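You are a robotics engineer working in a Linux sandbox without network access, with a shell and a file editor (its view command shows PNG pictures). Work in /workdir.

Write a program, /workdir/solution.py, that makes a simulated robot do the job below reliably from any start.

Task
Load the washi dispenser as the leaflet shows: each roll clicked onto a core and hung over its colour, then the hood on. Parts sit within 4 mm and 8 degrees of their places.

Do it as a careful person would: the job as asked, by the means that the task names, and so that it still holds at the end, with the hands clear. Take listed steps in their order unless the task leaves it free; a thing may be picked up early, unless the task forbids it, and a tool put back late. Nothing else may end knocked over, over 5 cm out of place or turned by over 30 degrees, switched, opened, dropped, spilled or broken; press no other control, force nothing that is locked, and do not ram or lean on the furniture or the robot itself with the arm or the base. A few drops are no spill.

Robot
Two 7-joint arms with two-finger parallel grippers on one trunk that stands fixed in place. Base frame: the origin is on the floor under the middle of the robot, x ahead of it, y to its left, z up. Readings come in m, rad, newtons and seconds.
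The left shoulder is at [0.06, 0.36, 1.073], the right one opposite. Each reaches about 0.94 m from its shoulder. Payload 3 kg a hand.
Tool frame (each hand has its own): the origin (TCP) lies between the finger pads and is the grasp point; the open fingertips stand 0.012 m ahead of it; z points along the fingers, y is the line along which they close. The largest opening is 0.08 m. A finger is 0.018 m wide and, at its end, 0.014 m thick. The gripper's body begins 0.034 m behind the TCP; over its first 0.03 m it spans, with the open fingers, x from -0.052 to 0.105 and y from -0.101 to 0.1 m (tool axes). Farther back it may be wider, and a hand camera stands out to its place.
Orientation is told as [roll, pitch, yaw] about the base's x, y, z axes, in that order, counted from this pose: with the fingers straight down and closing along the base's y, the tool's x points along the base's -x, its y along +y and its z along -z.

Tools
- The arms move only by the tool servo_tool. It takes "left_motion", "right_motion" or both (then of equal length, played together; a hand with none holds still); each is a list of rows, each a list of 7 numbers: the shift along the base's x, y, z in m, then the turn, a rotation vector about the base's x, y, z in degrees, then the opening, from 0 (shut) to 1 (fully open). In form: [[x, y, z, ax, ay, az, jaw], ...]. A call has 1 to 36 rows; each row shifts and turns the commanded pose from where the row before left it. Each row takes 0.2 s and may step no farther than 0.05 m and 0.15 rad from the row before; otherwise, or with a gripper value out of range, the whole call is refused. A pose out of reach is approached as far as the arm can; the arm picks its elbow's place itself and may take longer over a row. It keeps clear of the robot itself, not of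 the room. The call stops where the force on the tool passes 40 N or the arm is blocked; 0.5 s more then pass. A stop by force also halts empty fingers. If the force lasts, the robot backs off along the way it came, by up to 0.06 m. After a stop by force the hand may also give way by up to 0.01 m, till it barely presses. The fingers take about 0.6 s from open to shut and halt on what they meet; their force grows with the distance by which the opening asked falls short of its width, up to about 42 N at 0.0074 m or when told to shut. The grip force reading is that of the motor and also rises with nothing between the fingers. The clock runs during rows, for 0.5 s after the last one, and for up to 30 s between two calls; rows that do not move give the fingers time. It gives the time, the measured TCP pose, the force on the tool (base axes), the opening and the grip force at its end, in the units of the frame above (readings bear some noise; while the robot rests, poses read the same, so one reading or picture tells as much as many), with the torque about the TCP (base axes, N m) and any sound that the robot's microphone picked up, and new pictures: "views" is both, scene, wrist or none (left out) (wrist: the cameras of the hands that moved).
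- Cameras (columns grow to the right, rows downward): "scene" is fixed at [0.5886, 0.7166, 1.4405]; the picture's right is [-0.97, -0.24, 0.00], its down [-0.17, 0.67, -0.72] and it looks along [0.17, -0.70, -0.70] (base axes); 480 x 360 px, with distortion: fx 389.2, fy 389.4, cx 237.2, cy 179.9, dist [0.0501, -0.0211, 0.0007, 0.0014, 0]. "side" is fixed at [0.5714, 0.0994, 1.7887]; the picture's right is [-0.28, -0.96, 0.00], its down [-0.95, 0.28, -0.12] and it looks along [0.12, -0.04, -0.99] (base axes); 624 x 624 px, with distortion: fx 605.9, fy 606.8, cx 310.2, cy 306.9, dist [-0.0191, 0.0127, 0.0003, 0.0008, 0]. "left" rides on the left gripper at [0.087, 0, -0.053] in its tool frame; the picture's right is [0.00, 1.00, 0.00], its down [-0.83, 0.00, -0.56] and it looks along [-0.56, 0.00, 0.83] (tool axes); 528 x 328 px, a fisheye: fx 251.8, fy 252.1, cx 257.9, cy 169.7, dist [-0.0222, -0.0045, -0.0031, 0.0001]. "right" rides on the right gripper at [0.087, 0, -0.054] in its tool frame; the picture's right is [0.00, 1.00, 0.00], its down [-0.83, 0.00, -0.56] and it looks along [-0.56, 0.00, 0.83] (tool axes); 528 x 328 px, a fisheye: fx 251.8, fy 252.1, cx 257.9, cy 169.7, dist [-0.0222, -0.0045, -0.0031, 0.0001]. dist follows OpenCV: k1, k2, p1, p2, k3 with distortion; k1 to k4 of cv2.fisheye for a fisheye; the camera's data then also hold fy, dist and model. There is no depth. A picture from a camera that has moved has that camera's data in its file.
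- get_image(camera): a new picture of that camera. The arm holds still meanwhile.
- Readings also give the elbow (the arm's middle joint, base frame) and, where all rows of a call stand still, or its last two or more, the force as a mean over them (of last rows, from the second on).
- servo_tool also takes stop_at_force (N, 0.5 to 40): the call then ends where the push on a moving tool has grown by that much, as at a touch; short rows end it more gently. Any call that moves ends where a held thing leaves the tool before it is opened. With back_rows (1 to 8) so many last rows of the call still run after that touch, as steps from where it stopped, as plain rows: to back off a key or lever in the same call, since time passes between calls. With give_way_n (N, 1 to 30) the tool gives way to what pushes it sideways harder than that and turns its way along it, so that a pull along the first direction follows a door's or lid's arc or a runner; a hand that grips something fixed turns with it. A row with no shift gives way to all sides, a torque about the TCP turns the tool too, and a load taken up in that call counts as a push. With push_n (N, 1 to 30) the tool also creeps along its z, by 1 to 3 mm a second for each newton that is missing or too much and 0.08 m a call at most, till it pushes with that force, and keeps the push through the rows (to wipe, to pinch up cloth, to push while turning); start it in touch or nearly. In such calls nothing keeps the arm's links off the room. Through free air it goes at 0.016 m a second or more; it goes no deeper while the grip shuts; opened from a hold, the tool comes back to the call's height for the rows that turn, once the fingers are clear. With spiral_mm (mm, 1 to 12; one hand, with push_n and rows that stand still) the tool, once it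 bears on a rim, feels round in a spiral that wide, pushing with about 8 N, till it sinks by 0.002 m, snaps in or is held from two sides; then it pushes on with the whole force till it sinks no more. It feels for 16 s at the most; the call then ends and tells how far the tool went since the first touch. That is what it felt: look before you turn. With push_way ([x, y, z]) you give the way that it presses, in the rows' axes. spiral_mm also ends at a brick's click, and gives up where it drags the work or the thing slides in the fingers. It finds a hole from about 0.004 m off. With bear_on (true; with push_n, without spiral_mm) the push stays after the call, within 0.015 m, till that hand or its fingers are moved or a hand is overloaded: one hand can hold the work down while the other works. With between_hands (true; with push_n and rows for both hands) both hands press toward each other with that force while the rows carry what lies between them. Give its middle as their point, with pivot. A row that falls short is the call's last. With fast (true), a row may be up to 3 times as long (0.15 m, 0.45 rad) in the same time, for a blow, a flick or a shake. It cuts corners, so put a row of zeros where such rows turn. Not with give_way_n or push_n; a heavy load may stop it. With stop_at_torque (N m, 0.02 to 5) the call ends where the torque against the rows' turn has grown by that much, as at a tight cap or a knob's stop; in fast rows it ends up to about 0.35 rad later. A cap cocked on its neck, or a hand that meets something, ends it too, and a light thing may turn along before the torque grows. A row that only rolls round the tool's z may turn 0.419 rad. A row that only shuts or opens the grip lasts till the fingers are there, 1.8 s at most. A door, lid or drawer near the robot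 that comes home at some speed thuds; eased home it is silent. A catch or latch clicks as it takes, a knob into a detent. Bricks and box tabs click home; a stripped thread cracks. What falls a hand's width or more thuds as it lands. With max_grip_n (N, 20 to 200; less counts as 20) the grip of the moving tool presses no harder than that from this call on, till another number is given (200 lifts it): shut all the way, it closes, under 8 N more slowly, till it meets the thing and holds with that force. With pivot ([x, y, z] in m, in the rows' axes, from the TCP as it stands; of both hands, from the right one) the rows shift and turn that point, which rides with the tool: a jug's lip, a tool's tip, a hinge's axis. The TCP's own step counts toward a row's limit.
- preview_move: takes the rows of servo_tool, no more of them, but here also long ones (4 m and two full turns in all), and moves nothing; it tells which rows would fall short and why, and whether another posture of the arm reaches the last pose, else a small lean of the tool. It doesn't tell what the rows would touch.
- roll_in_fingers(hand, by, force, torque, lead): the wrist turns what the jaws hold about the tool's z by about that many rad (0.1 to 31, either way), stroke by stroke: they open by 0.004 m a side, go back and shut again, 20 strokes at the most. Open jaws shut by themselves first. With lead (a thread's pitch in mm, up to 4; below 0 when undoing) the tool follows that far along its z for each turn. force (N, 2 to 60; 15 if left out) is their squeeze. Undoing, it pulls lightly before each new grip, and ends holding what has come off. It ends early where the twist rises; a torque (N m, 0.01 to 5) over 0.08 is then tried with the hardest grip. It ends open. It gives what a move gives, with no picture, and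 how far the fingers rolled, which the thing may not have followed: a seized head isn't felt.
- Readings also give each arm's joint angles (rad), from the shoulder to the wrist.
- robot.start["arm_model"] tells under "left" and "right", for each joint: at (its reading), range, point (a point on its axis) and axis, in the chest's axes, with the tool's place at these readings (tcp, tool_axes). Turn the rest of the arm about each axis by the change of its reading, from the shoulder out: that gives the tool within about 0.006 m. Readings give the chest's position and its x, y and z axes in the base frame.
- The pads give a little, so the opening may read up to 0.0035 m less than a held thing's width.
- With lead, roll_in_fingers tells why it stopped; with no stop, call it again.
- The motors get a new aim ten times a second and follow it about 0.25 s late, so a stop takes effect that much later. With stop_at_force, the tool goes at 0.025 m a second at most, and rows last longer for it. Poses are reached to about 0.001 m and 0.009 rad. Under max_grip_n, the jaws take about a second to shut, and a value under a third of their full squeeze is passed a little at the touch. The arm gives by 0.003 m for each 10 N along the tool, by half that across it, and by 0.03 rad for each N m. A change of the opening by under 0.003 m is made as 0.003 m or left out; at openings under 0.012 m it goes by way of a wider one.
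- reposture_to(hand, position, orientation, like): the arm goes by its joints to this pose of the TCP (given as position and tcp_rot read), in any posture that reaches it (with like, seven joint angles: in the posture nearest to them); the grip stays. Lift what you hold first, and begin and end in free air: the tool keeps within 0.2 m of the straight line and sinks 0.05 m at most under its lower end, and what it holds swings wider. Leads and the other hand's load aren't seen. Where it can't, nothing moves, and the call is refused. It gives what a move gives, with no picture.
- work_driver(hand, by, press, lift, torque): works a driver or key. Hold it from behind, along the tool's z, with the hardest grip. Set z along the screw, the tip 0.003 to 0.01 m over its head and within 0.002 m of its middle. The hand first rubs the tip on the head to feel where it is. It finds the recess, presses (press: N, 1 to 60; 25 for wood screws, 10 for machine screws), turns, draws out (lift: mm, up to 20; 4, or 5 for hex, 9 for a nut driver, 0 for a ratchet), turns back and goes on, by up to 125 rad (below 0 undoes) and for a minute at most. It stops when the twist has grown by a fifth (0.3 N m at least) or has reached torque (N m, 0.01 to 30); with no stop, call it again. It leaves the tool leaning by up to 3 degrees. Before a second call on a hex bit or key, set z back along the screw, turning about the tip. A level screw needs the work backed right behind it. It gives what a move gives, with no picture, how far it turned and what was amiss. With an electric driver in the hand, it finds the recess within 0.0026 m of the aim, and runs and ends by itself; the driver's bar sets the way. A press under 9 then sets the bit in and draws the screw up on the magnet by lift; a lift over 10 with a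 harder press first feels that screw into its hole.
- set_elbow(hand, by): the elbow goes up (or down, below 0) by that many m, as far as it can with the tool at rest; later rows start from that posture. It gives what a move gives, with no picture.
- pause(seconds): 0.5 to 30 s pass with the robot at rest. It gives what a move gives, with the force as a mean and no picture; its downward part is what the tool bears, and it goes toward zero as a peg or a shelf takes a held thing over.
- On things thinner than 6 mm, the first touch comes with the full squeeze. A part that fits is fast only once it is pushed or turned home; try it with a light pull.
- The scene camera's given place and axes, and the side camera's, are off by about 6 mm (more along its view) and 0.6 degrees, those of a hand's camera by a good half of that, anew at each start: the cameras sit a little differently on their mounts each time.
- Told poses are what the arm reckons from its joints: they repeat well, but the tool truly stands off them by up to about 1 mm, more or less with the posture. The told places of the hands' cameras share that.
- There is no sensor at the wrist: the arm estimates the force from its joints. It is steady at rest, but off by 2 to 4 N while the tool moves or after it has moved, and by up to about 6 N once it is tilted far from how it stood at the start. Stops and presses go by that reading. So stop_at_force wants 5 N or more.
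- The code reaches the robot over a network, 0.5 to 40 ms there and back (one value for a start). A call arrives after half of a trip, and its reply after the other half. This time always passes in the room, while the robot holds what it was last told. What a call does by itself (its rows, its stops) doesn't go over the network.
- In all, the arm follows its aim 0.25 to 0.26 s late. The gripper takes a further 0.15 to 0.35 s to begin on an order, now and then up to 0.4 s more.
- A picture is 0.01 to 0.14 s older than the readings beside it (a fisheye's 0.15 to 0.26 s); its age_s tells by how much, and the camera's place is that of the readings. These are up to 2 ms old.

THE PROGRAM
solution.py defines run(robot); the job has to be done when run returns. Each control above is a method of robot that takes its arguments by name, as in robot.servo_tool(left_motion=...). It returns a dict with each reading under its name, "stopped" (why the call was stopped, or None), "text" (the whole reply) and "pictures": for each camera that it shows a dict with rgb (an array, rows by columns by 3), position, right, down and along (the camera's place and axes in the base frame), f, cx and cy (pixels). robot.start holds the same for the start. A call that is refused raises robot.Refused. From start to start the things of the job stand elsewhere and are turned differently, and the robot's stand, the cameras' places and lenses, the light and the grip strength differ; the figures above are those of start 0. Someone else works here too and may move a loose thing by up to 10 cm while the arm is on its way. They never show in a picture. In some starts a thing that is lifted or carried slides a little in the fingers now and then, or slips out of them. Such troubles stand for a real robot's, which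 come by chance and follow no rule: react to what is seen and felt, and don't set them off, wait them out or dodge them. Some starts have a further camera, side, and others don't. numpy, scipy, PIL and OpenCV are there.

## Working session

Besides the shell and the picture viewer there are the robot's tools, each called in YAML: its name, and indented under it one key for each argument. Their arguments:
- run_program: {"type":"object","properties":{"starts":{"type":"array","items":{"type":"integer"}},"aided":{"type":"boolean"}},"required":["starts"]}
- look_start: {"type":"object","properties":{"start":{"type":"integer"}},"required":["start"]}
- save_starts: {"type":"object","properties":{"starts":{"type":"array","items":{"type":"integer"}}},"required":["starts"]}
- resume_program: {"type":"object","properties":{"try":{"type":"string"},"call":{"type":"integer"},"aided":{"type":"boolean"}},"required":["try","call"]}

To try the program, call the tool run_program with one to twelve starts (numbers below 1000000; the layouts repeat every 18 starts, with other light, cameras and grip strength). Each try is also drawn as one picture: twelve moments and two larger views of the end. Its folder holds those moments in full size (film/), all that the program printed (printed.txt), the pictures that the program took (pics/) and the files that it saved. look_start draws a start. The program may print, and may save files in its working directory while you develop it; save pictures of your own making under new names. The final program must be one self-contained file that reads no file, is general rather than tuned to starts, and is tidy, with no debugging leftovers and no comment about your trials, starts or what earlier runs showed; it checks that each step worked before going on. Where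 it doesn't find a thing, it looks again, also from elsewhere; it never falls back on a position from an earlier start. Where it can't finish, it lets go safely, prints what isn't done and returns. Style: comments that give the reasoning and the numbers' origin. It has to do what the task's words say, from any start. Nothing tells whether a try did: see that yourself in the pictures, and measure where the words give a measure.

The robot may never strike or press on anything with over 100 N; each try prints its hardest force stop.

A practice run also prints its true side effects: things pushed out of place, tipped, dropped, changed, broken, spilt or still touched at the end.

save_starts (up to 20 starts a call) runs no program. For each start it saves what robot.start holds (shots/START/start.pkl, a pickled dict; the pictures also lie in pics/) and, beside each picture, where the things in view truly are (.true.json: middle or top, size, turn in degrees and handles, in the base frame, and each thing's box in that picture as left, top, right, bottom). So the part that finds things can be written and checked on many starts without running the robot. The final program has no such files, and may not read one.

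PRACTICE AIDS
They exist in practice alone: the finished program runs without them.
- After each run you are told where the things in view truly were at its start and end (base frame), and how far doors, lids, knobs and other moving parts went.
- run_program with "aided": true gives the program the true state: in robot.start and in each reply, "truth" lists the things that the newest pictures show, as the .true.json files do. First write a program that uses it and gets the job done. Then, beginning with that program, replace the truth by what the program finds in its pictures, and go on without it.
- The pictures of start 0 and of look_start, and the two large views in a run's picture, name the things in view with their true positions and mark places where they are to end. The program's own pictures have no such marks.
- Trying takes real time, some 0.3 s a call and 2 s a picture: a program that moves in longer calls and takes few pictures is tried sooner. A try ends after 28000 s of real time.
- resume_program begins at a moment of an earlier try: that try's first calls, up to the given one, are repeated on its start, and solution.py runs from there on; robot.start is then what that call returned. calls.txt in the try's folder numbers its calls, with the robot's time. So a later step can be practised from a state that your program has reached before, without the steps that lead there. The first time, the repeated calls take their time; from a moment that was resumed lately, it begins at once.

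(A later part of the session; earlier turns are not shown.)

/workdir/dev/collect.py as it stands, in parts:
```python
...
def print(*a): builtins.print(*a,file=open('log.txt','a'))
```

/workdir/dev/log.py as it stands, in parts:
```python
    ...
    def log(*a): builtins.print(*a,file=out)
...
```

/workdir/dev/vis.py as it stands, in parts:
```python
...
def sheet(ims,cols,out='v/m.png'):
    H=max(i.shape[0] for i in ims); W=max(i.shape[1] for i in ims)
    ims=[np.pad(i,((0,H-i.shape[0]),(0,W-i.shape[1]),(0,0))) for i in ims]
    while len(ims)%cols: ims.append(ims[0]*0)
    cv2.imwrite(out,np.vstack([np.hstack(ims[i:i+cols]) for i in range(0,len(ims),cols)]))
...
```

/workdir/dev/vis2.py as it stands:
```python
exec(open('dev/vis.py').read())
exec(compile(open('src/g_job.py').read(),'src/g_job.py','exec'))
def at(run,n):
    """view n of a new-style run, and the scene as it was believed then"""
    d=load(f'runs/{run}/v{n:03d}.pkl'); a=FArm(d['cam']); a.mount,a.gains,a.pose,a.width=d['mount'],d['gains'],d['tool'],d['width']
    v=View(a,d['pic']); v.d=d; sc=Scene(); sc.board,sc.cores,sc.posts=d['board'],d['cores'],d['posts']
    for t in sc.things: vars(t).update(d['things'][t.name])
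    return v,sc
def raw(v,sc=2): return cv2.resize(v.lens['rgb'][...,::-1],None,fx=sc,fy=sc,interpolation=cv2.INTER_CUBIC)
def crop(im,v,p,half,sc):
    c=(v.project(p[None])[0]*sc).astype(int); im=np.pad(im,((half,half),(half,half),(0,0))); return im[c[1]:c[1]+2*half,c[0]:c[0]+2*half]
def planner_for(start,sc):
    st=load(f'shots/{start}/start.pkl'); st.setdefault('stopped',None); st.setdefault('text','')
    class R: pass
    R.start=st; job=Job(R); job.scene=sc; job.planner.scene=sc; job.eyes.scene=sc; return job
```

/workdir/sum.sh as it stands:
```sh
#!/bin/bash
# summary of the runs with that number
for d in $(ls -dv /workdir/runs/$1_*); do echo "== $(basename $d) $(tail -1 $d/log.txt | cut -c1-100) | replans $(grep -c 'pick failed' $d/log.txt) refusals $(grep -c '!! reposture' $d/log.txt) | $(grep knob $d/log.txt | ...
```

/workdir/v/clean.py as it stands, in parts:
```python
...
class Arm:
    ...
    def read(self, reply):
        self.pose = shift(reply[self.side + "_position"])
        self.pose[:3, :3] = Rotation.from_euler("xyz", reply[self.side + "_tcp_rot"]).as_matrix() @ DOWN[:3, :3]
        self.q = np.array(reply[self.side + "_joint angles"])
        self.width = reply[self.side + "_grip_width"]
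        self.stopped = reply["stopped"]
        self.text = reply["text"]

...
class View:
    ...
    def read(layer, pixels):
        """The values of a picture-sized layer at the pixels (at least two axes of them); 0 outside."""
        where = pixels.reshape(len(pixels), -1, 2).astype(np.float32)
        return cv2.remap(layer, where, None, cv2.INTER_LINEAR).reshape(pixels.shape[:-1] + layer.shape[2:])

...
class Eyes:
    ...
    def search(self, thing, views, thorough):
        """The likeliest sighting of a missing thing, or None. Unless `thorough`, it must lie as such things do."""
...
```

run_program:
  starts: [4,7,8,9,10,11,12,13,14,15,16,17]
  aided: true

```text
start 4: the program ran to its end; ended at 825 s after 444 calls; force stops 0; side effects: none; picture: runs/017_start4/film.png
truly, at the start (base frame, m): tape core middle [0.69, 0.24, 0.79], turned 90.0 degrees; tape core middle [0.69, 0.318, 0.79], turned 90.0 degrees; tape core middle [0.69, 0.396, 0.79], turned 90.0 degrees; tape core middle [0.78, 0.24, 0.79], turned 90.0 degrees; tape core middle [0.78, 0.318, 0.79], turned 90.0 degrees; tape core middle [0.78, 0.396, 0.79], turned 90.0 degrees; dust hood middle [0.874, 0.074, 0.788], turned 99.0 degrees; red washi roll middle [0.672, -0.181, 0.756], turned -26.0 degrees; orange washi roll middle [0.626, -0.096, 0.756], turned 109.0 degrees; yellow washi roll middle [0.623, -0.354, 0.747], turned 58.0 degrees; green washi roll middle [0.78, -0.246, 0.756], turned 90.0 degrees; blue washi roll middle [0.828, -0.365, 0.747], turned 65.0 degrees; purple washi roll middle [0.882, -0.246, 0.756], turned -139.0 degrees; washi dispenser middle [0.74, 0.075, 0.772], turned -90.0 degrees; loading board middle [0.74, 0.075, 0.76], turned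 -90.0 degrees
truly, at the end (base frame, m): tape core middle [0.74, 0.153, 0.786], turned 0.0 degrees; tape core middle [0.74, 0.092, 0.786], turned 0.0 degrees; tape core middle [0.74, -0.002, 0.786], turned -180.0 degrees; tape core middle [0.74, 0.122, 0.786], turned 0.0 degrees; tape core middle [0.74, 0.06, 0.786], turned 0.0 degrees; tape core middle [0.74, 0.029, 0.786], turned -180.0 degrees; dust hood middle [0.741, 0.076, 0.795], turned 90.0 degrees; red washi roll middle [0.74, 0.153, 0.786], turned -180.0 degrees; orange washi roll middle [0.74, 0.122, 0.786], turned 180.0 degrees; yellow washi roll middle [0.74, 0.092, 0.786], turned 0.0 degrees; green washi roll middle [0.74, 0.06, 0.786], turned 0.0 degrees; blue washi roll middle [0.74, 0.029, 0.786], turned -180.0 degrees; purple washi roll middle [0.74, -0.002, 0.786], turned 0.0 degrees

start 7: the program ran to its end; ended at 698 s after 376 calls; force stops 0; side effects: none; picture: runs/017_start7/film.png
truly, at the start (base frame, m): tape core middle [0.64, 0.14, 0.79], turned 90.0 degrees; tape core middle [0.64, 0.218, 0.79], turned 90.0 degrees; tape core middle [0.64, 0.296, 0.79], turned 90.0 degrees; tape core middle [0.73, 0.14, 0.79], turned 90.0 degrees; tape core middle [0.73, 0.218, 0.79], turned 90.0 degrees; tape core middle [0.73, 0.296, 0.79], turned 90.0 degrees; dust hood middle [0.841, 0.103, 0.788], turned 104.0 degrees; red washi roll middle [0.876, -0.136, 0.747], turned 169.0 degrees; orange washi roll middle [0.814, -0.052, 0.756], turned 58.0 degrees; yellow washi roll middle [0.662, -0.279, 0.756], turned -48.0 degrees; green washi roll middle [0.73, -0.346, 0.756], turned 90.0 degrees; blue washi roll middle [0.56, -0.24, 0.756], turned -49.0 degrees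; purple washi roll middle [0.601, 0.084, 0.756], turned -175.0 degrees; washi dispenser middle [0.69, -0.025, 0.772], turned -90.0 degrees; loading board middle [0.69, -0.025, 0.76], turned -90.0 degrees
truly, at the end (base frame, m): tape core middle [0.69, 0.052, 0.786], turned 0.0 degrees; tape core middle [0.69, 0.022, 0.786], turned 0.0 degrees; tape core middle [0.69, -0.072, 0.786], turned 0.0 degrees; tape core middle [0.69, -0.01, 0.786], turned -180.0 degrees; tape core middle [0.69, -0.041, 0.786], turned 0.0 degrees; tape core middle [0.691, -0.102, 0.786], turned -180.0 degrees; dust hood middle [0.69, -0.025, 0.795], turned 90.0 degrees; red washi roll middle [0.69, 0.052, 0.786], turned -180.0 degrees; orange washi roll middle [0.69, 0.022, 0.786], turned 0.0 degrees; yellow washi roll middle [0.69, -0.01, 0.786], turned -180.0 degrees; green washi roll middle [0.69, -0.041, 0.786], turned 180.0 degrees; blue washi roll middle [0.69, -0.072, 0.786], turned -180.0 degrees; purple washi roll middle [0.691, -0.102, 0.786], turned -180.0 degrees

start 8: the program ran to its end; ended at 628 s after 345 calls; force stops 0; side effects: none; picture: runs/017_start8/film.png
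truly, at the start (base frame, m): tape core middle [0.54, 0.14, 0.79], turned 90.0 degrees; tape core middle [0.54, 0.218, 0.79], turned 90.0 degrees; tape core middle [0.54, 0.296, 0.79], turned 90.0 degrees; tape core middle [0.63, 0.14, 0.79], turned 90.0 degrees; tape core middle [0.63, 0.218, 0.79], turned 90.0 degrees; tape core middle [0.63, 0.296, 0.79], turned 90.0 degrees; dust hood middle [0.742, -0.34, 0.785], turned 77.0 degrees; red washi roll middle [0.444, -0.36, 0.756], turned -149.0 degrees; orange washi roll middle [0.498, -0.027, 0.756], turned -34.0 degrees; yellow washi roll middle [0.757, -0.073, 0.753], turned 64.0 degrees; green washi roll middle [0.63, -0.346, 0.756], turned 90.0 degrees; blue washi roll middle [0.717, -0.187, 0.756], turned 11.0 degrees; purple washi roll middle [0.67, 0.062, 0.756], turned -178.0 degrees; washi dispenser middle [0.59, -0.025, 0.772], turned -90.0 degrees; loading board middle [0.59, -0.025, 0.76], turned -90.0 degrees; dispenser leaflet middle [0.913, -0.059, 0.873], turned -88.0 degrees
truly, at the end (base frame, m): tape core middle [0.59, 0.053, 0.786], turned 0.0 degrees; tape core middle [0.59, -0.009, 0.786], turned 0.0 degrees; tape core middle [0.59, -0.072, 0.786], turned 0.0 degrees; tape core middle [0.59, 0.021, 0.786], turned 180.0 degrees; tape core middle [0.59, -0.041, 0.786], turned 0.0 degrees; tape core middle [0.59, -0.103, 0.786], turned 0.0 degrees; dust hood middle [0.591, -0.025, 0.795], turned 90.0 degrees; red washi roll middle [0.59, 0.053, 0.786], turned 180.0 degrees; orange washi roll middle [0.59, 0.021, 0.786], turned 0.0 degrees; yellow washi roll middle [0.59, -0.009, 0.786], turned 0.0 degrees; green washi roll middle [0.59, -0.041, 0.786], turned 0.0 degrees; blue washi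 roll middle [0.59, -0.072, 0.786], turned 0.0 degrees; purple washi roll middle [0.59, -0.103, 0.786], turned 0.0 degrees

start 9: the program ran to its end; ended at 566 s after 319 calls; force stops 0; side effects: none; picture: runs/017_start9/film.png
truly, at the start (base frame, m): tape core middle [0.59, 0.14, 0.79], turned 90.0 degrees; tape core middle [0.59, 0.218, 0.79], turned 90.0 degrees; tape core middle [0.59, 0.296, 0.79], turned 90.0 degrees; tape core middle [0.68, 0.14, 0.79], turned 90.0 degrees; tape core middle [0.68, 0.218, 0.79], turned 90.0 degrees; tape core middle [0.68, 0.296, 0.79], turned 90.0 degrees; dust hood middle [0.778, 0.17, 0.788], turned -96.0 degrees; red washi roll middle [0.523, -0.091, 0.756], turned -132.0 degrees; orange washi roll middle [0.781, -0.027, 0.756], turned -7.0 degrees; yellow washi roll middle [0.638, -0.275, 0.756], turned 24.0 degrees; green washi roll middle [0.68, -0.346, 0.756], turned 90.0 degrees; blue washi roll middle [0.492, -0.193, 0.756], turned -178.0 degrees; purple washi roll middle [0.762, -0.092, 0.756], turned 82.0 degrees; washi dispenser middle [0.64, -0.025, 0.772], turned -90.0 degrees; loading board middle [0.64, -0.025, 0.76], turned -90.0 degrees
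truly, at the end (base frame, m): tape core middle [0.641, 0.054, 0.786], turned 0.0 degrees; tape core middle [0.641, 0.022, 0.786], turned 0.0 degrees; tape core middle [0.64, -0.039, 0.786], turned 180.0 degrees; tape core middle [0.641, -0.008, 0.786], turned 0.0 degrees; tape core middle [0.64, -0.071, 0.786], turned 0.0 degrees; tape core middle [0.64, -0.101, 0.786], turned 180.0 degrees; dust hood middle [0.641, -0.024, 0.795], turned -90.0 degrees; red washi roll middle [0.641, 0.054, 0.786], turned 180.0 degrees; orange washi roll middle [0.641, 0.022, 0.786], turned 180.0 degrees; yellow washi roll middle [0.641, -0.008, 0.786], turned 0.0 degrees; green washi roll middle [0.64, -0.039, 0.786], turned 180.0 degrees; blue washi roll middle [0.64, -0.071, 0.786], turned 180.0 degrees; purple washi roll middle [0.64, -0.101, 0.786], turned 180.0 degrees

start 10: the program ran to its end; ended at 543 s after 564 calls; force stops 0; side effects: none; picture: runs/017_start10/film.png
truly, at the start (base frame, m): tape core middle [0.59, 0.24, 0.79], turned 90.0 degrees; tape core middle [0.59, 0.318, 0.79], turned 90.0 degrees; tape core middle [0.59, 0.396, 0.79], turned 90.0 degrees; tape core middle [0.68, 0.24, 0.79], turned 90.0 degrees; tape core middle [0.68, 0.318, 0.79], turned 90.0 degrees; tape core middle [0.68, 0.396, 0.79], turned 90.0 degrees; dust hood middle [0.491, 0.003, 0.788], turned -75.0 degrees; red washi roll middle [0.792, 0.154, 0.756], turned 179.0 degrees; orange washi roll middle [0.741, -0.113, 0.756], turned -170.0 degrees; yellow washi roll middle [0.665, -0.165, 0.756], turned 139.0 degrees; green washi roll middle [0.68, -0.246, 0.756], turned 90.0 degrees; blue washi roll middle [0.554, -0.172, 0.756], turned 116.0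 degrees; purple washi roll middle [0.827, -0.018, 0.747], turned 86.0 degrees; washi dispenser middle [0.64, 0.075, 0.772], turned -90.0 degrees; loading board middle [0.64, 0.075, 0.76], turned -90.0 degrees
truly, at the end (base frame, m): tape core middle [0.638, 0.153, 0.786], turned 0.0 degrees; tape core middle [0.638, 0.121, 0.786], turned 0.0 degrees; tape core middle [0.589, 0.396, 0.79], turned 90.0 degrees; tape core middle [0.638, 0.091, 0.786], turned -180.0 degrees; tape core middle [0.549, 0.231, 0.763], turned -18.0 degrees; tape core middle [0.679, 0.396, 0.79], turned 90.0 degrees; dust hood middle [0.49, 0.003, 0.788], turned -75.0 degrees; red washi roll middle [0.638, 0.153, 0.786], turned 0.0 degrees; orange washi roll middle [0.638, 0.121, 0.786], turned 0.0 degrees; yellow washi roll middle [0.638, 0.091, 0.786], turned -180.0 degrees; green washi roll middle [0.549, 0.231, 0.763], turned -72.0 degrees; blue washi roll middle [0.554, -0.172, 0.756], turned 117.0 degrees; purple washi roll middle [0.827, -0.018, 0.747], turned 86.0 degrees
Not finished: too many steps went wrong. Not in place: green roll, blue roll, purple roll, hood.

start 11: the program ran to its end; ended at 634 s after 349 calls; force stops 0; side effects: none; picture: runs/017_start11/film.png
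truly, at the start (base frame, m): tape core middle [0.59, 0.24, 0.79], turned 90.0 degrees; tape core middle [0.59, 0.318, 0.79], turned 90.0 degrees; tape core middle [0.59, 0.396, 0.79], turned 90.0 degrees; tape core middle [0.68, 0.24, 0.79], turned 90.0 degrees; tape core middle [0.68, 0.318, 0.79], turned 90.0 degrees; tape core middle [0.68, 0.396, 0.79], turned 90.0 degrees; dust hood middle [0.775, 0.171, 0.788], turned 76.0 degrees; red washi roll middle [0.511, 0.095, 0.756], turned 118.0 degrees; orange washi roll middle [0.762, -0.092, 0.756], turned 99.0 degrees; yellow washi roll middle [0.542, -0.219, 0.756], turned 80.0 degrees; green washi roll middle [0.68, -0.246, 0.756], turned 90.0 degrees; blue washi roll middle [0.553, 0.022, 0.756], turned 23.0 degrees; purple washi roll middle [0.497, -0.089, 0.756], turned 45.0 degrees; washi dispenser middle [0.64, 0.075, 0.772], turned -90.0 degrees; loading board middle [0.64, 0.075, 0.76], turned -90.0 degrees
truly, at the end (base frame, m): tape core middle [0.64, 0.153, 0.786], turned 0.0 degrees; tape core middle [0.64, 0.121, 0.786], turned 0.0 degrees; tape core middle [0.64, -0.003, 0.786], turned -180.0 degrees; tape core middle [0.64, 0.09, 0.786], turned 0.0 degrees; tape core middle [0.64, 0.059, 0.786], turned 0.0 degrees; tape core middle [0.64, 0.028, 0.786], turned 180.0 degrees; dust hood middle [0.641, 0.075, 0.795], turned 90.0 degrees; red washi roll middle [0.64, 0.153, 0.786], turned 0.0 degrees; orange washi roll middle [0.64, 0.121, 0.786], turned 0.0 degrees; yellow washi roll middle [0.64, 0.09, 0.786], turned 0.0 degrees; green washi roll middle [0.64, 0.059, 0.786], turned -180.0 degrees; blue washi roll middle [0.64, 0.028, 0.786], turned 0.0 degrees; purple washi roll middle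 [0.64, -0.003, 0.786], turned -180.0 degrees

start 12: the program ran to its end; ended at 633 s after 343 calls; force stops 0; side effects: none; picture: runs/017_start12/film.png
truly, at the start (base frame, m): tape core middle [0.54, 0.19, 0.79], turned 90.0 degrees; tape core middle [0.54, 0.268, 0.79], turned 90.0 degrees; tape core middle [0.54, 0.346, 0.79], turned 90.0 degrees; tape core middle [0.63, 0.19, 0.79], turned 90.0 degrees; tape core middle [0.63, 0.268, 0.79], turned 90.0 degrees; tape core middle [0.63, 0.346, 0.79], turned 90.0 degrees; dust hood middle [0.7, 0.025, 0.788], turned -90.0 degrees; red washi roll middle [0.467, -0.034, 0.756], turned 53.0 degrees; orange washi roll middle [0.539, -0.43, 0.747], turned 141.0 degrees; yellow washi roll middle [0.717, -0.151, 0.756], turned -110.0 degrees; green washi roll middle [0.63, -0.296, 0.756], turned 90.0 degrees; blue washi roll middle [0.462, -0.159, 0.756], turned 152.0 degrees; purple washi roll middle [0.493, -0.245, 0.756], turned -100.0 degrees; washi dispenser middle [0.59, 0.025, 0.772], turned -90.0 degrees; loading board middle [0.59, 0.025, 0.76], turned -90.0 degrees
truly, at the end (base frame, m): tape core middle [0.59, 0.103, 0.786], turned 0.0 degrees; tape core middle [0.591, 0.071, 0.786], turned 0.0 degrees; tape core middle [0.591, -0.022, 0.786], turned 1.0 degrees; tape core middle [0.591, 0.04, 0.786], turned 0.0 degrees; tape core middle [0.591, 0.009, 0.786], turned 180.0 degrees; tape core middle [0.591, -0.053, 0.786], turned -180.0 degrees; dust hood middle [0.591, 0.025, 0.795], turned -90.0 degrees; red washi roll middle [0.59, 0.103, 0.786], turned 0.0 degrees; orange washi roll middle [0.591, 0.071, 0.786], turned 0.0 degrees; yellow washi roll middle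 [0.591, 0.04, 0.786], turned -180.0 degrees; green washi roll middle [0.591, 0.009, 0.786], turned 0.0 degrees; blue washi roll middle [0.591, -0.022, 0.786], turned 1.0 degrees; purple washi roll middle [0.591, -0.053, 0.786], turned 0.0 degrees

start 13: the program ran to its end; ended at 616 s after 333 calls; force stops 0; side effects: none; picture: runs/017_start13/film.png
truly, at the start (base frame, m): tape core middle [0.49, 0.14, 0.79], turned 90.0 degrees; tape core middle [0.49, 0.218, 0.79], turned 90.0 degrees; tape core middle [0.49, 0.296, 0.79], turned 90.0 degrees; tape core middle [0.58, 0.14, 0.79], turned 90.0 degrees; tape core middle [0.58, 0.218, 0.79], turned 90.0 degrees; tape core middle [0.58, 0.296, 0.79], turned 90.0 degrees; dust hood middle [0.734, -0.112, 0.784], turned 89.0 degrees; red washi roll middle [0.505, -0.299, 0.756], turned 141.0 degrees; orange washi roll middle [0.453, 0.058, 0.756], turned 56.0 degrees; yellow washi roll middle [0.399, -0.195, 0.756], turned -151.0 degrees; green washi roll middle [0.58, -0.346, 0.756], turned 90.0 degrees; blue washi roll middle [0.401, -0.379, 0.756], turned 123.0 degrees; purple washi roll middle [0.616, -0.444, 0.747], turned -38.0 degrees; washi dispenser middle [0.54, -0.025, 0.772], turned -90.0 degrees; loading board middle [0.54, -0.025, 0.76], turned -90.0 degrees; dispenser leaflet middle [0.929, 0.001, 0.873], turned -82.0 degrees
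truly, at the end (base frame, m): tape core middle [0.542, 0.02, 0.786], turned 0.0 degrees; tape core middle [0.542, -0.01, 0.786], turned 0.0 degrees; tape core middle [0.542, -0.073, 0.786], turned 0.0 degrees; tape core middle [0.542, 0.051, 0.786], turned -180.0 degrees; tape core middle [0.542, -0.041, 0.786], turned 0.0 degrees; tape core middle [0.543, -0.104, 0.786], turned 0.0 degrees; dust hood middle [0.543, -0.026, 0.795], turned 90.0 degrees; red washi roll middle [0.542, 0.051, 0.786], turned 0.0 degrees; orange washi roll middle [0.542, 0.02, 0.786], turned 0.0 degrees; yellow washi roll middle [0.542, -0.01, 0.786], turned -180.0 degrees; green washi roll middle [0.542, -0.041, 0.786], turned 0.0 degrees; blue washi roll middle [0.542, -0.073, 0.786], turned 180.0 degrees; purple washi roll middle [0.543, -0.104, 0.786], turned 180.0 degrees

start 14: the program ran to its end; ended at 828 s after 417 calls; force stops 0; side effects: none; picture: runs/017_start14/film.png
truly, at the start (base frame, m): tape core middle [0.69, 0.19, 0.79], turned 90.0 degrees; tape core middle [0.69, 0.268, 0.79], turned 90.0 degrees; tape core middle [0.69, 0.346, 0.79], turned 90.0 degrees; tape core middle [0.78, 0.19, 0.79], turned 90.0 degrees; tape core middle [0.78, 0.268, 0.79], turned 90.0 degrees; tape core middle [0.78, 0.346, 0.79], turned 90.0 degrees; dust hood middle [0.6, 0.019, 0.788], turned 99.0 degrees; red washi roll middle [0.811, -0.125, 0.756], turned 177.0 degrees; orange washi roll middle [0.72, -0.234, 0.756], turned -90.0 degrees; yellow washi roll middle [0.87, -0.257, 0.756], turned -128.0 degrees; green washi roll middle [0.78, -0.296, 0.756], turned 90.0 degrees; blue washi roll middle [0.627, -0.395, 0.747], turned -36.0 degrees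; purple washi roll middle [0.649, -0.308, 0.756], turned 67.0 degrees; washi dispenser middle [0.74, 0.025, 0.772], turned -90.0 degrees; loading board middle [0.74, 0.025, 0.76], turned -90.0 degrees
truly, at the end (base frame, m): tape core middle [0.74, 0.102, 0.786], turned 0.0 degrees; tape core middle [0.74, 0.041, 0.786], turned 0.0 degrees; tape core middle [0.74, -0.052, 0.786], turned -180.0 degrees; tape core middle [0.74, 0.071, 0.786], turned 0.0 degrees; tape core middle [0.741, 0.009, 0.786], turned 0.0 degrees; tape core middle [0.74, -0.021, 0.786], turned -180.0 degrees; dust hood middle [0.74, 0.025, 0.795], turned 90.0 degrees; red washi roll middle [0.74, 0.102, 0.786], turned -180.0 degrees; orange washi roll middle [0.74, 0.071, 0.786], turned -180.0 degrees; yellow washi roll middle [0.74, 0.041, 0.786], turned -180.0 degrees; green washi roll middle [0.741, 0.009, 0.786], turned 180.0 degrees; blue washi roll middle [0.74, -0.021, 0.786], turned 0.0 degrees; purple washi roll middle [0.74, -0.052, 0.786], turned -180.0 degrees

start 15: the program ran to its end; ended at 558 s after 320 calls; force stops 0; side effects: none; picture: runs/017_start15/film.png
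truly, at the start (base frame, m): tape core middle [0.59, 0.24, 0.79], turned 90.0 degrees; tape core middle [0.59, 0.318, 0.79], turned 90.0 degrees; tape core middle [0.59, 0.396, 0.79], turned 90.0 degrees; tape core middle [0.68, 0.24, 0.79], turned 90.0 degrees; tape core middle [0.68, 0.318, 0.79], turned 90.0 degrees; tape core middle [0.68, 0.396, 0.79], turned 90.0 degrees; dust hood middle [0.537, 0.088, 0.788], turned 99.0 degrees; red washi roll middle [0.788, -0.089, 0.756], turned 92.0 degrees; orange washi roll middle [0.841, -0.192, 0.747], turned 99.0 degrees; yellow washi roll middle [0.531, -0.251, 0.756], turned 46.0 degrees; green washi roll middle [0.68, -0.246, 0.756], turned 90.0 degrees; blue washi roll middle [0.67, -0.158, 0.756], turned -50.0 degrees; purple washi roll middle [0.611, -0.082, 0.756], turned -118.0 degrees; washi dispenser middle [0.64, 0.075, 0.772], turned -90.0 degrees; loading board middle [0.64, 0.075, 0.76], turned -90.0 degrees
truly, at the end (base frame, m): tape core middle [0.64, 0.121, 0.786], turned -180.0 degrees; tape core middle [0.64, 0.091, 0.786], turned 0.0 degrees; tape core middle [0.64, -0.003, 0.786], turned 180.0 degrees; tape core middle [0.64, 0.152, 0.786], turned 0.0 degrees; tape core middle [0.64, 0.06, 0.786], turned 0.0 degrees; tape core middle [0.64, 0.028, 0.786], turned 180.0 degrees; dust hood middle [0.641, 0.075, 0.795], turned 90.0 degrees; red washi roll middle [0.64, 0.152, 0.786], turned 0.0 degrees; orange washi roll middle [0.64, 0.121, 0.786], turned -180.0 degrees; yellow washi roll middle [0.64, 0.091, 0.786], turned 0.0 degrees; green washi roll middle [0.64, 0.06, 0.786], turned 0.0 degrees; blue washi roll middle [0.64, 0.028, 0.786], turned 0.0 degrees; purple washi roll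 middle [0.64, -0.003, 0.786], turned 0.0 degrees

start 16: the program ran to its end; ended at 596 s after 335 calls; force stops 0; side effects: none; picture: runs/017_start16/film.png
truly, at the start (base frame, m): tape core middle [0.59, 0.24, 0.79], turned 90.0 degrees; tape core middle [0.59, 0.318, 0.79], turned 90.0 degrees; tape core middle [0.59, 0.396, 0.79], turned 90.0 degrees; tape core middle [0.68, 0.24, 0.79], turned 90.0 degrees; tape core middle [0.68, 0.318, 0.79], turned 90.0 degrees; tape core middle [0.68, 0.396, 0.79], turned 90.0 degrees; dust hood middle [0.81, 0.159, 0.787], turned -112.0 degrees; red washi roll middle [0.803, -0.003, 0.754], turned 77.0 degrees; orange washi roll middle [0.549, 0.209, 0.756], turned -84.0 degrees; yellow washi roll middle [0.537, 0.061, 0.756], turned 174.0 degrees; green washi roll middle [0.68, -0.246, 0.756], turned 90.0 degrees; blue washi roll middle [0.509, -0.145, 0.756], turned 134.0 degrees; purple washi roll middle [0.496, -0.029, 0.756], turned 82.0 degrees; washi dispenser middle [0.64, 0.075, 0.772], turned -90.0 degrees; loading board middle [0.64, 0.075, 0.76], turned -90.0 degrees
truly, at the end (base frame, m): tape core middle [0.639, 0.152, 0.786], turned -1.0 degrees; tape core middle [0.639, 0.09, 0.786], turned -1.0 degrees; tape core middle [0.638, -0.003, 0.786], turned 179.0 degrees; tape core middle [0.64, 0.121, 0.786], turned -1.0 degrees; tape core middle [0.639, 0.059, 0.786], turned -1.0 degrees; tape core middle [0.638, 0.028, 0.786], turned 179.0 degrees; dust hood middle [0.639, 0.075, 0.795], turned -90.0 degrees; red washi roll middle [0.639, 0.152, 0.786], turned -1.0 degrees; orange washi roll middle [0.64, 0.121, 0.786], turned 179.0 degrees; yellow washi roll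 middle [0.639, 0.09, 0.786], turned -1.0 degrees; green washi roll middle [0.639, 0.059, 0.786], turned 179.0 degrees; blue washi roll middle [0.638, 0.028, 0.786], turned 179.0 degrees; purple washi roll middle [0.638, -0.003, 0.786], turned 179.0 degrees

start 17: the program ran to its end; ended at 752 s after 403 calls; force stops 0; side effects: none; picture: runs/017_start17/film.png
truly, at the start (base frame, m): tape core middle [0.64, 0.24, 0.79], turned 90.0 degrees; tape core middle [0.64, 0.318, 0.79], turned 90.0 degrees; tape core middle [0.64, 0.396, 0.79], turned 90.0 degrees; tape core middle [0.73, 0.24, 0.79], turned 90.0 degrees; tape core middle [0.73, 0.318, 0.79], turned 90.0 degrees; tape core middle [0.73, 0.396, 0.79], turned 90.0 degrees; dust hood middle [0.836, 0.072, 0.788], turned -111.0 degrees; red washi roll middle [0.596, 0.05, 0.756], turned -34.0 degrees; orange washi roll middle [0.571, 0.191, 0.756], turned 10.0 degrees; yellow washi roll middle [0.706, -0.351, 0.747], turned -23.0 degrees; green washi roll middle [0.73, -0.246, 0.756], turned 90.0 degrees; blue washi roll middle [0.837, -0.313, 0.747], turned -152.0 degrees; purple washi roll middle [0.804, -0.091, 0.756], turned -65.0 degrees; washi dispenser middle [0.69, 0.075, 0.772], turned -90.0 degrees; loading board middle [0.69, 0.075, 0.76], turned -90.0 degrees
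truly, at the end (base frame, m): tape core middle [0.69, 0.152, 0.786], turned 0.0 degrees; tape core middle [0.69, 0.091, 0.786], turned 0.0 degrees; tape core middle [0.69, -0.003, 0.786], turned -180.0 degrees; tape core middle [0.69, 0.121, 0.786], turned 0.0 degrees; tape core middle [0.69, 0.06, 0.786], turned 0.0 degrees; tape core middle [0.69, 0.028, 0.786], turned 180.0 degrees; dust hood middle [0.69, 0.076, 0.795], turned -90.0 degrees; red washi roll middle [0.69, 0.152, 0.786], turned 180.0 degrees; orange washi roll middle [0.69, 0.121, 0.786], turned 0.0 degrees; yellow washi roll middle [0.69, 0.091, 0.786], turned -180.0 degrees; green washi roll middle [0.69, 0.06, 0.786], turned 0.0 degrees; blue washi roll middle [0.69, 0.028, 0.786], turned 180.0 degrees; purple washi roll middle [0.69, -0.003, 0.786], turned 0.0 degrees
```

```bash
cd /workdir; ./sum.sh 017 150 8 | grep -v "lower [23]\.[0-9]"; grep -n -m1 -B3 -A40 "left the tool" runs/017_start10/log.txt | grep -v "play" | cut -c1-170
```

```text
== 017_start4 DONE t=821 cpu 94 views 89 | replans 5 refusals 0 |  knob [ 0.8 -0.8 -0.9] ag 0.90 
81:      play left 25 aim [ 0.639  -0.0078  0.8211] err [133.2 238.5  19.5] F [0.5, 0.5, -1.3] w 0.0 ['stopped in row 6 (left hand): the held thing le
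82:    !!! missing after bring orange roll
145:      play left 36 aim [ 0.639  -0.0078  0.8211] err [ 48.7 322.4  20.3] F [0.8, -0.1, -1.1] w 0.0182 ['stopped in row 5 (left hand): the held thi
146:    !!! missing after bring yellow roll
151:    search yellow roll 2.2s (0.6905 0.3176 0.7869 t169) ag 0.69 sight 1.00 err [ 1.5 -0.4 -3.1] tilt 0 !!! ([0.689, 0.318, 0.79], 0)
197:      play left 31 aim [0.7796 0.3187 0.8449] err [-101.4 -395.    -0.1] F [1.0, 0.3, -0.2] w 0.0163 ['stopped in row 11 (left hand): the held thi
198:    !!! missing after bring green roll
== 017_start7 DONE t=693 cpu 56 views 75 | replans 1 refusals 0 |  knob [ 0.1 -0.2 -0.7] ag 0.83 
65:      play right 24 aim [0.6393 0.217  0.8472] err [ 171.7 -267.2    0. ] F [-0.8, 0.2, -0.7] w 0.0309 ['stopped in row 6 (right hand): the held th
66:    !!! missing after bring orange roll
133:      play left 13 aim [ 0.6899 -0.0102  0.8379] err [-96.3 -92.1   0.3] F [0.7, -1.9, 0.8] w 0.0313 ['stopped in row 5 (left hand): the held thin
134:    !!! missing after bring yellow roll
136:    search yellow roll 0.3s (0.6278 -0.1066 0.7675 t91) ag 0.97 sight 1.00 err [ 2.8  0.4 -3.5] tilt 90 !!! ([0.625, -0.107, 0.771], 90)
== 017_start8 DONE t=625 cpu 32 views 70 | replans 3 refusals 0 |  knob [ 0.4 0.3 -1.3] ag 0.58 
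62:    confirm orange roll !!! LOST ag 0.00 sight 1.00 (0.4975 -0.0269 0.7566 t0) ([0.513, 0.046, 0.756], 0)
64:    !!! missing after bring orange roll
111:    in_hand yellow roll ag 0.95 slid [ 2.8  3.8 -1.5] turned 3.9 err [ 2.6  4.4 -1.4] tilt 1 !!!
114:    lower 12.8 !!!
== 017_start9 DONE t=562 cpu 30 views 64 | replans 0 refusals 0 |  knob [ 0.1 0.2 -1. ] ag 0.71 
== 017_start10  | replans 87 refusals 255 | 
108:    lower 13.7 !!!
115:      play right 31 aim [ 0.7393 -0.0077  0.8211] err [-0.8  1.4  9.9] F [-1.6, 2.5, -2.5] w 0.0 ['stopped in row 28 (right hand): the held thing 
116:    !!! missing after bring yellow roll
118:    search yellow roll 0.3s (0.8017 0.0007 0.7589 t89) ag 0.85 sight 1.00 err [ 10.7  -0.3 -12.1] tilt 90 !!! ([0.791, 0.001, 0.771], 90)
149:    lower 14.9 !!!
156:      play left 22 aim [0.519  0.2725 0.8213] err [0.7 0.4 8.9] F [-1.7, 1.1, -1.5] w 0.0098 ['stopped in row 20 (left hand): the held thing left 
157:    !!! missing after bring green roll
159:    search green roll 0.3s (0.5485 0.2300 0.7675 t14) ag 0.88 sight 1.00 err [-0.5 -1.   4.5] tilt 161 !!! ([0.549, 0.231, 0.763], 161)
== 017_start11 DONE t=630 cpu 39 views 70 | replans 3 refusals 0 |  knob [ 0.7 0.4 -1.6] ag 0.71 
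62:    confirm orange roll !!! LOST ag 0.03 sight 1.00 (0.7640 -0.0939 0.7555 t4) ([0.752, -0.026, 0.756], 0)
64:    !!! missing after bring orange roll
== 017_start12 DONE t=629 cpu 34 views 70 | replans 2 refusals 0 |  knob [ 1.1 -0.5 -2. ] ag 0.77 
174:      play left 33 aim [0.5397 0.3465 0.8441] err [ -37.7 -249.6   -0.2] F [-1.1, 0.0, -0.8] w 0.0107 ['stopped in row 19 (left hand): the held th
175:    !!! missing after bring blue roll
== 017_start13 DONE t=612 cpu 37 views 65 | replans 1 refusals 0 |  knob [ 1.5 -0.4 -2.1] ag 0.67 
17:    core !!! none ag 0.04 sight 1.00
== 017_start14 DONE t=823 cpu 127 views 82 | replans 5 refusals 0 |  knob [ 0.5 0.1 -1.2] ag 0.73 
166:    confirm green roll !!! LOST ag 0.00 sight 1.00 (0.7793 -0.2970 0.7571 t0) ([0.85, -0.295, 0.756], 0)
168:    !!! missing after bring green roll
170:    search green roll 0.2s (0.8469 -0.2961 0.7614 t7) ag 0.89 sight 1.00 err [-3.1 -1.1  5.4] tilt 0 !!! ([0.85, -0.295, 0.756], 0)
== 017_start15 DONE t=555 cpu 36 views 68 | replans 3 refusals 0 |  knob [ 1.5 -0.3 -1.9] ag 0.79 
34:    lower 15.4 !!!
171:    lower 11.2 !!!
== 017_start16 DONE t=592 cpu 36 views 68 | replans 2 refusals 0 |  knob [ 1.2 -0.3 -2.2] ag 0.69 
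17:    core !!! none ag 0.00 sight 1.00
== 017_start17 DONE t=748 cpu 64 views 82 | replans 3 refusals 0 |  knob [ 0.4 -0.1 -1.7] ag 0.83 
62:    confirm orange roll !!! LOST ag 0.07 sight 1.00 (0.5717 0.1917 0.7564 t1) ([0.567, 0.112, 0.757], 0)
64:    !!! missing after bring orange roll
114:      play right 14 aim [ 0.6086 -0.206   0.8119] err [-0.3  1.  -0.4] F [-0.1, -0.4, 2.7] w 0.031 ['stopped in row 14 (right hand): the held thin
115:    !!! missing after bring yellow roll
165:      play right 11 aim [ 0.6488 -0.1661  0.8116] err [ 0.8 -0.9  0.3] F [0.4, -1.4, 1.7] w 0.0158 ['stopped in row 9 (right hand): the held thing
166:    !!! missing after bring green roll
112-    confirm yellow roll True ag 1.00 sight 1.00 (0.6793 0.2408 0.7904 t1) moved 1.1 mm 1.2 deg err [1.3 0.8 0.4] tilt 0
116-    !!! missing after bring yellow roll
117-  view 33 look<find right [ 0.694 -0.003  0.912]
118-    search yellow roll 0.3s (0.8017 0.0007 0.7589 t89) ag 0.85 sight 1.00 err [ 10.7  -0.3 -12.1] tilt 90 !!! ([0.791, 0.001, 0.771], 90)
119-  view 34 look<look_around<find right [0.755 0.016 0.893]
120-  view 35 look<look_around<find right [ 0.752 -0.009  0.893]
121-    search yellow roll 0.7s (0.7925 0.0009 0.7695 t90) ag 0.89 sight 1.00 err [ 1.5 -0.1 -1.5] tilt 90 ([0.791, 0.001, 0.771], 90)
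122-PLAN t=310 hang<advance yellow roll 0.1s right cost 2.4 (0.789 0.001 0.779 yaw 91 th -0 sl -20) -> (0.640 0.091 0.796 yaw 90 th 0 sl -0) h 0.844
123-  view 36 pick right [0.789 0.001 0.834]
124-    confirm yellow roll True ag 0.98 sight 1.00 (0.7913 0.0008 0.7707 t89) moved 1.6 mm 0.8 deg err [ 0.3 -0.2 -0.3] tilt 90
127-  view 37 hang<advance right [0.639 0.091 0.844]
128-    in_hand yellow roll ag 0.95 slid [-0.6 -0.2  1. ] turned 0.3 err [ 0.5 -0.7  0.3] tilt 91
129-    confirm dispenser True ag 0.98 sight 0.51 (0.6389 0.0753 0.7488 t0) moved 0.8 mm 0.0 deg err [ 0.9 -0.7 -0.2] tilt 0 dyaw 0.2
131-    lower 0.2 
132-  view 38 hang<advance right [0.639 0.092 0.849]
133-    confirm dispenser True ag 0.98 sight 0.52 (0.6389 0.0752 0.7487 t0) moved 0.1 mm 0.0 deg err [ 0.9 -0.8 -0.3] tilt 0 dyaw 0.2
134-    confirm yellow roll True ag 0.99 sight 0.77 (0.6385 0.0908 0.7864 t90) moved 0.2 mm 0.3 deg err [ 0.5 -0.2  0.4] tilt 90
135-    hung yellow roll True [-0.3 -0.   0.3] 0.2
136-PLAN t=331 advance green roll 0.3s left cost 4.8 (0.675 -0.242 0.772 yaw -54 th -24 sl 7) -> (0.674 0.316 0.804 yaw 20 th -24 sl -0) h 0.852
137-  view 39 pick left [ 0.675 -0.242  0.826]
138-    confirm green roll True ag 0.96 sight 1.00 (0.6800 -0.2446 0.7567 t0) moved 1.7 mm 6.7 deg err [0.  1.4 0.7] tilt 0
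139-    !! pick failed green roll
140-PLAN t=344 advance green roll 0.3s left cost 4.3 (0.677 -0.242 0.766 yaw -44 th -24 sl 0) -> (0.675 0.317 0.800 yaw 20 th -24 sl 0) h 0.848
141-  view 40 pick left [ 0.677 -0.242  0.822]
142-    confirm green roll True ag 0.96 sight 1.00 (0.6800 -0.2450 0.7564 t0) moved 0.4 mm 0.2 deg err [-0.   1.   0.4] tilt 0
145-  view 41 give_core<advance left [0.675 0.317 0.848]
146-    in_hand green roll ag 0.90 slid [2.1 1.  0.2] turned 0.3 err [1.4 1.2 0.1] tilt 1
147-    core [-1.1 -0.  -0.1] ag 0.69 sight 1.00
149-    lower 14.9 !!!
151-PLAN t=375 stand<advance green roll 3.1s left cost 5.6 (0.679 0.322 0.792 yaw -70 th -46 sl -0) -> (0.519 0.273 0.773 yaw -90 th 44 sl 10) h 0.831
152-  view 42 pick left [0.68  0.322 0.848]
153-    confirm green roll True ag 0.89 sight 1.00 (0.6784 0.3194 0.7898 t0) moved 2.0 mm 1.0 deg err [ 0.4  0.4 -0.2] tilt 0
```

```bash
cd /workdir && sed -n 155,190p runs/017_start10/log.txt | cut -c1-190; cat > v/t1.py <<'E'
exec(open('dev/vis2.py').read())
ims=[]
for n in (43,44,45,46):
    v,sc=at('017_start10',n); ims.append(raw(v,1.3))
sheet(ims,2)
E
python v/t1.py; cat runs/017_start10/calls.txt | tail -30 | cut -c1-200
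```

```text
      play left 1 aim [0.6776 0.3214 0.7919] err [-0.  -0.3 -0. ] F [-3.3, 1.2, -4.5] w 0.0428 
      play left 22 aim [0.519  0.2725 0.8213] err [0.7 0.4 8.9] F [-1.7, 1.1, -1.5] w 0.0098 ['stopped in row 20 (left hand): the held thing left the tool; the comma']
    !!! missing after bring green roll
  view 43 look<find left [0.503 0.274 0.93 ]
    search green roll 0.3s (0.5485 0.2300 0.7675 t14) ag 0.88 sight 1.00 err [-0.5 -1.   4.5] tilt 161 !!! ([0.549, 0.231, 0.763], 161)
  view 44 look<look_around<find left [0.525 0.248 0.888]
  view 45 look<look_around<find left [0.525 0.214 0.887]
    search green roll 0.7s (0.5496 0.2308 0.7630 t159) ag 0.93 sight 1.00 err [ 0.6 -0.2 -0. ] tilt 161 ([0.549, 0.231, 0.763], 161)
PLAN t=412 hang<advance green roll 0.2s right cost 12.7 (0.538 0.236 0.773 yaw 149 th 50 sl -9) -> (0.634 0.065 0.801 yaw -90 th -19 sl 20) h 0.859
   !! reposture right [0.538 0.236 0.939] None
   !! reposture right [0.538 0.236 0.939] None
   !! reposture right [0.538 0.236 0.939] None
    !! pick failed green roll
PLAN t=422 hang<advance green roll 0.2s right cost 15.7 (0.538 0.236 0.773 yaw 149 th 50 sl -9) -> (0.634 0.065 0.801 yaw -90 th -19 sl 20) h 0.859
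   !! reposture right [0.538 0.236 0.939] None
   !! reposture right [0.515 0.164 0.959] None
   !! reposture right [0.504 0.128 0.97 ] None
    !! pick failed green roll
PLAN t=424 hang<advance green roll 0.2s right cost 18.7 (0.538 0.236 0.773 yaw 149 th 50 sl -9) -> (0.634 0.065 0.801 yaw -90 th -19 sl 20) h 0.859
   !! reposture right [0.538 0.236 0.939] None
   !! reposture right [0.515 0.164 0.959] None
   !! reposture right [0.504 0.128 0.97 ] None
    !! pick failed green roll
PLAN t=425 hang<advance green roll 0.2s right cost 21.7 (0.538 0.236 0.773 yaw 149 th 50 sl -9) -> (0.634 0.065 0.801 yaw -90 th -19 sl 20) h 0.859
   !! reposture right [0.538 0.236 0.939] None
   !! reposture right [0.515 0.164 0.959] None
   !! reposture right [0.504 0.128 0.97 ] None
    !! pick failed green roll
PLAN t=427 hang<advance green roll 0.2s right cost 24.7 (0.538 0.236 0.773 yaw 149 th 50 sl -9) -> (0.634 0.065 0.801 yaw -90 th -19 sl 20) h 0.859
   !! reposture right [0.538 0.236 0.939] None
   !! reposture right [0.515 0.164 0.959] None
   !! reposture right [0.504 0.128 0.97 ] None
    !! pick failed green roll
PLAN t=428 hang<advance green roll 0.2s right cost 27.7 (0.538 0.236 0.773 yaw 149 th 50 sl -9) -> (0.634 0.065 0.801 yaw -90 th -19 sl 20) h 0.859
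   !! reposture right [0.538 0.236 0.939] None
   !! reposture right [0.515 0.164 0.959] None
280 501.1 s servo_tool
281 502.4 s servo_tool
282 503.9 s servo_tool
283 505.3 s servo_tool
284 506.7 s servo_tool
285 508.1 s servo_tool
286 509.5 s servo_tool
287 510.9 s servo_tool
288 512.3 s servo_tool
289 513.7 s servo_tool
290 515.1 s servo_tool
291 516.5 s servo_tool
292 517.9 s servo_tool
293 519.3 s servo_tool
294 520.7 s servo_tool
295 522.1 s servo_tool
296 523.5 s servo_tool
297 524.9 s servo_tool
298 526.3 s servo_tool
299 527.8 s servo_tool
300 529.2 s servo_tool
301 530.7 s servo_tool
302 532.1 s servo_tool
303 533.6 s servo_tool
304 535.0 s servo_tool
305 536.4 s servo_tool
306 537.8 s servo_tool
307 539.3 s servo_tool
308 540.4 s servo_tool
309 543.1 s reposture_toTraceback (most recent call last):
  File "/workdir/v/t1.py", line 4, in <module>
    v,sc=at('017_start10',n); ims.append(raw(v,1.3))
         ~~^^^^^^^^^^^^^^^^^
  File "<string>", line 5, in at
  File "<string>", line 5, in load
FileNotFoundError: [Errno 2] No such file or directory: 'runs/017_start10/v046.pkl'
```

View /workdir/v/m.png

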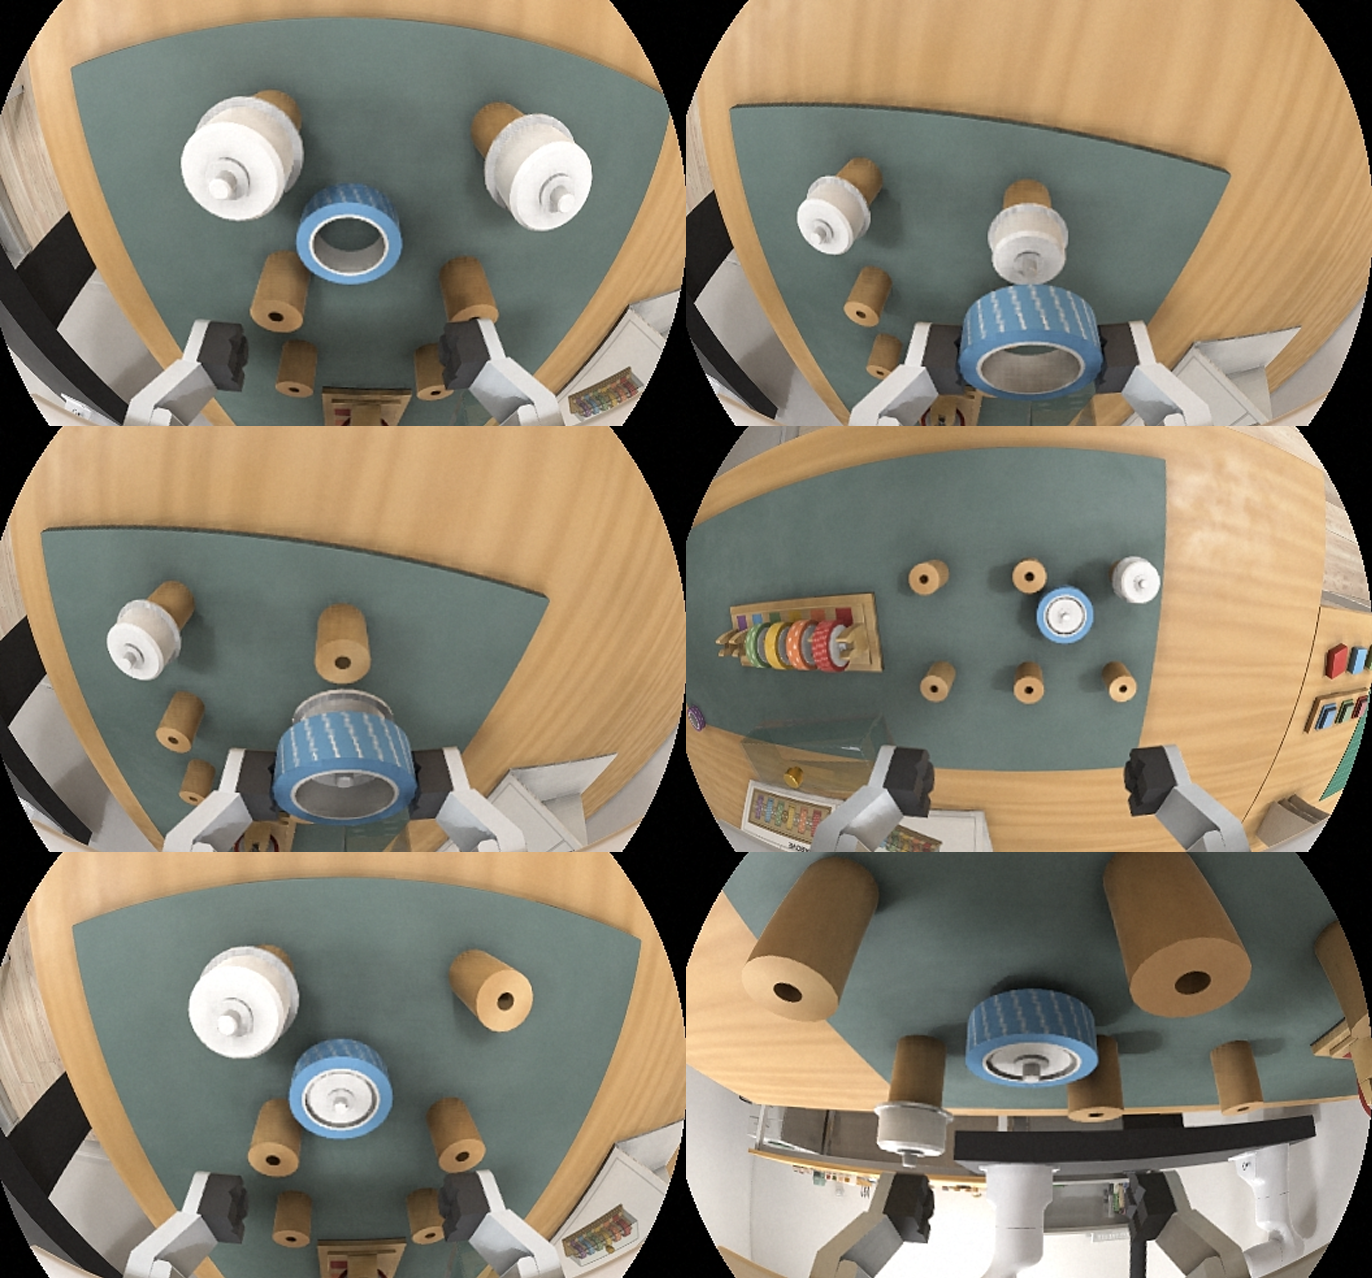

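```bash
cd /workdir && cat > v/t2.py <<'E'
import re,glob,numpy as np
np.set_printoptions(suppress=True,linewidth=200)
rows=[]
for f in sorted(glob.glob('runs/01[47]_*/log.txt')):
    if '014_start4' in f: continue
    for l in open(f):
        m=re.match(r'  view (\d+) (\S+)',l)
        if m: n,tag=int(m[1]),m[2]
        m=re.search(r'in_hand (\w+) roll ag ([\d.]+) slid \[(.*?)\] turned ([\d.]+) err \[(.*?)\]',l)
        if m: rows.append((f[5:-8],n,tag.split('<')[0]+('' if 'set' not in tag else tag.split('<')[1]),m[1],float(m[2]),np.array(m[3].split(),float),float(m[4]),np.array(m[5].split(),float)))
import pickle; pickle.dump(rows,open('v/inhand.pkl','wb'))
for k in sorted({r[2] for r in rows}):
    R=[r for r in rows if r[2]==k]; e=np.array([r[7] for r in R]); p=np.array([r[7]-r[5] for r in R])
    print(k,len(R),'rms est',np.sqrt((e**2).mean(0)).round(2),'rms prior',np.sqrt((p**2).mean(0)).round(2))
for r in rows:
    if np.linalg.norm(r[5])>1.6 or r[6]>4: print(*r[:5],'slid',r[5],'turn',r[6],'err',r[7],'prior err',(r[7]-r[5]).round(1))
E
python v/t2.py
```

```text
give_core 103 rms est [0.77 0.81 0.84] rms prior [0.65 0.6  0.89]
hang 100 rms est [0.55 0.71 1.01] rms prior [0.55 0.75 1.07]
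set_downshift_aside 17 rms est [0.65 0.66 0.68] rms prior [0.54 0.75 0.56]
set_downstand 98 rms est [0.73 0.87 0.83] rms prior [0.62 0.74 0.87]
014_start0 67 give_core blue 0.99 slid [ 0.7  0.1 -4.5] turn 0.4 err [-0.3  0.5 -0.1] prior err [-1.   0.4  4.4]
014_start3 22 set_downstand red 0.95 slid [ 0.5  3.2 -4.4] turn 4.2 err [-0.2 -0.4  0.6] prior err [-0.7 -3.6  5. ]
014_start3 31 hang orange 0.97 slid [-0.7  0.3 -4.4] turn 0.1 err [-0.6 -0.2  1. ] prior err [ 0.1 -0.5  5.4]
014_start3 63 hang purple 0.99 slid [-0.7  0.5 -4.4] turn 1.8 err [ 0.2 -0.1  1.4] prior err [ 0.9 -0.6  5.8]
014_start5 21 hang red 0.99 slid [ 0.4 -1.1 -1.1] turn 1.0 err [1.  1.1 0.9] prior err [0.6 2.2 2. ]
014_start5 37 set_downstand yellow 0.96 slid [-0.1  0.8 -0.7] turn 4.2 err [ 0.8 -0.3  0.4] prior err [ 0.9 -1.1  1.1]
014_start5 50 give_core blue 0.98 slid [-0.1  0.3 -1.7] turn 0.2 err [0.3 0.5 1.5] prior err [0.4 0.2 3.2]
017_start10 41 give_core green 0.9 slid [2.1 1.  0.2] turn 0.3 err [1.4 1.2 0.1] prior err [-0.7  0.2 -0.1]
017_start13 45 give_core blue 0.96 slid [-1.5 -0.8 -0. ] turn 3.9 err [-0.8  0.5  0.4] prior err [0.7 1.3 0.4]
017_start15 16 give_core red 0.71 slid [1.3 1.7 0.6] turn 0.8 err [ 0.9  1.  -0.2] prior err [-0.4 -0.7 -0.8]
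017_start17 41 set_downstand yellow 0.97 slid [-0.5  0.6 -0.2] turn 4.3 err [ 0.1 -1.3  0.4] prior err [ 0.6 -1.9  0.6]
017_start8 34 give_core yellow 0.95 slid [ 2.8  3.8 -1.5] turn 3.9 err [ 2.6  4.4 -1.4] prior err [-0.2  0.6  0.1]
```

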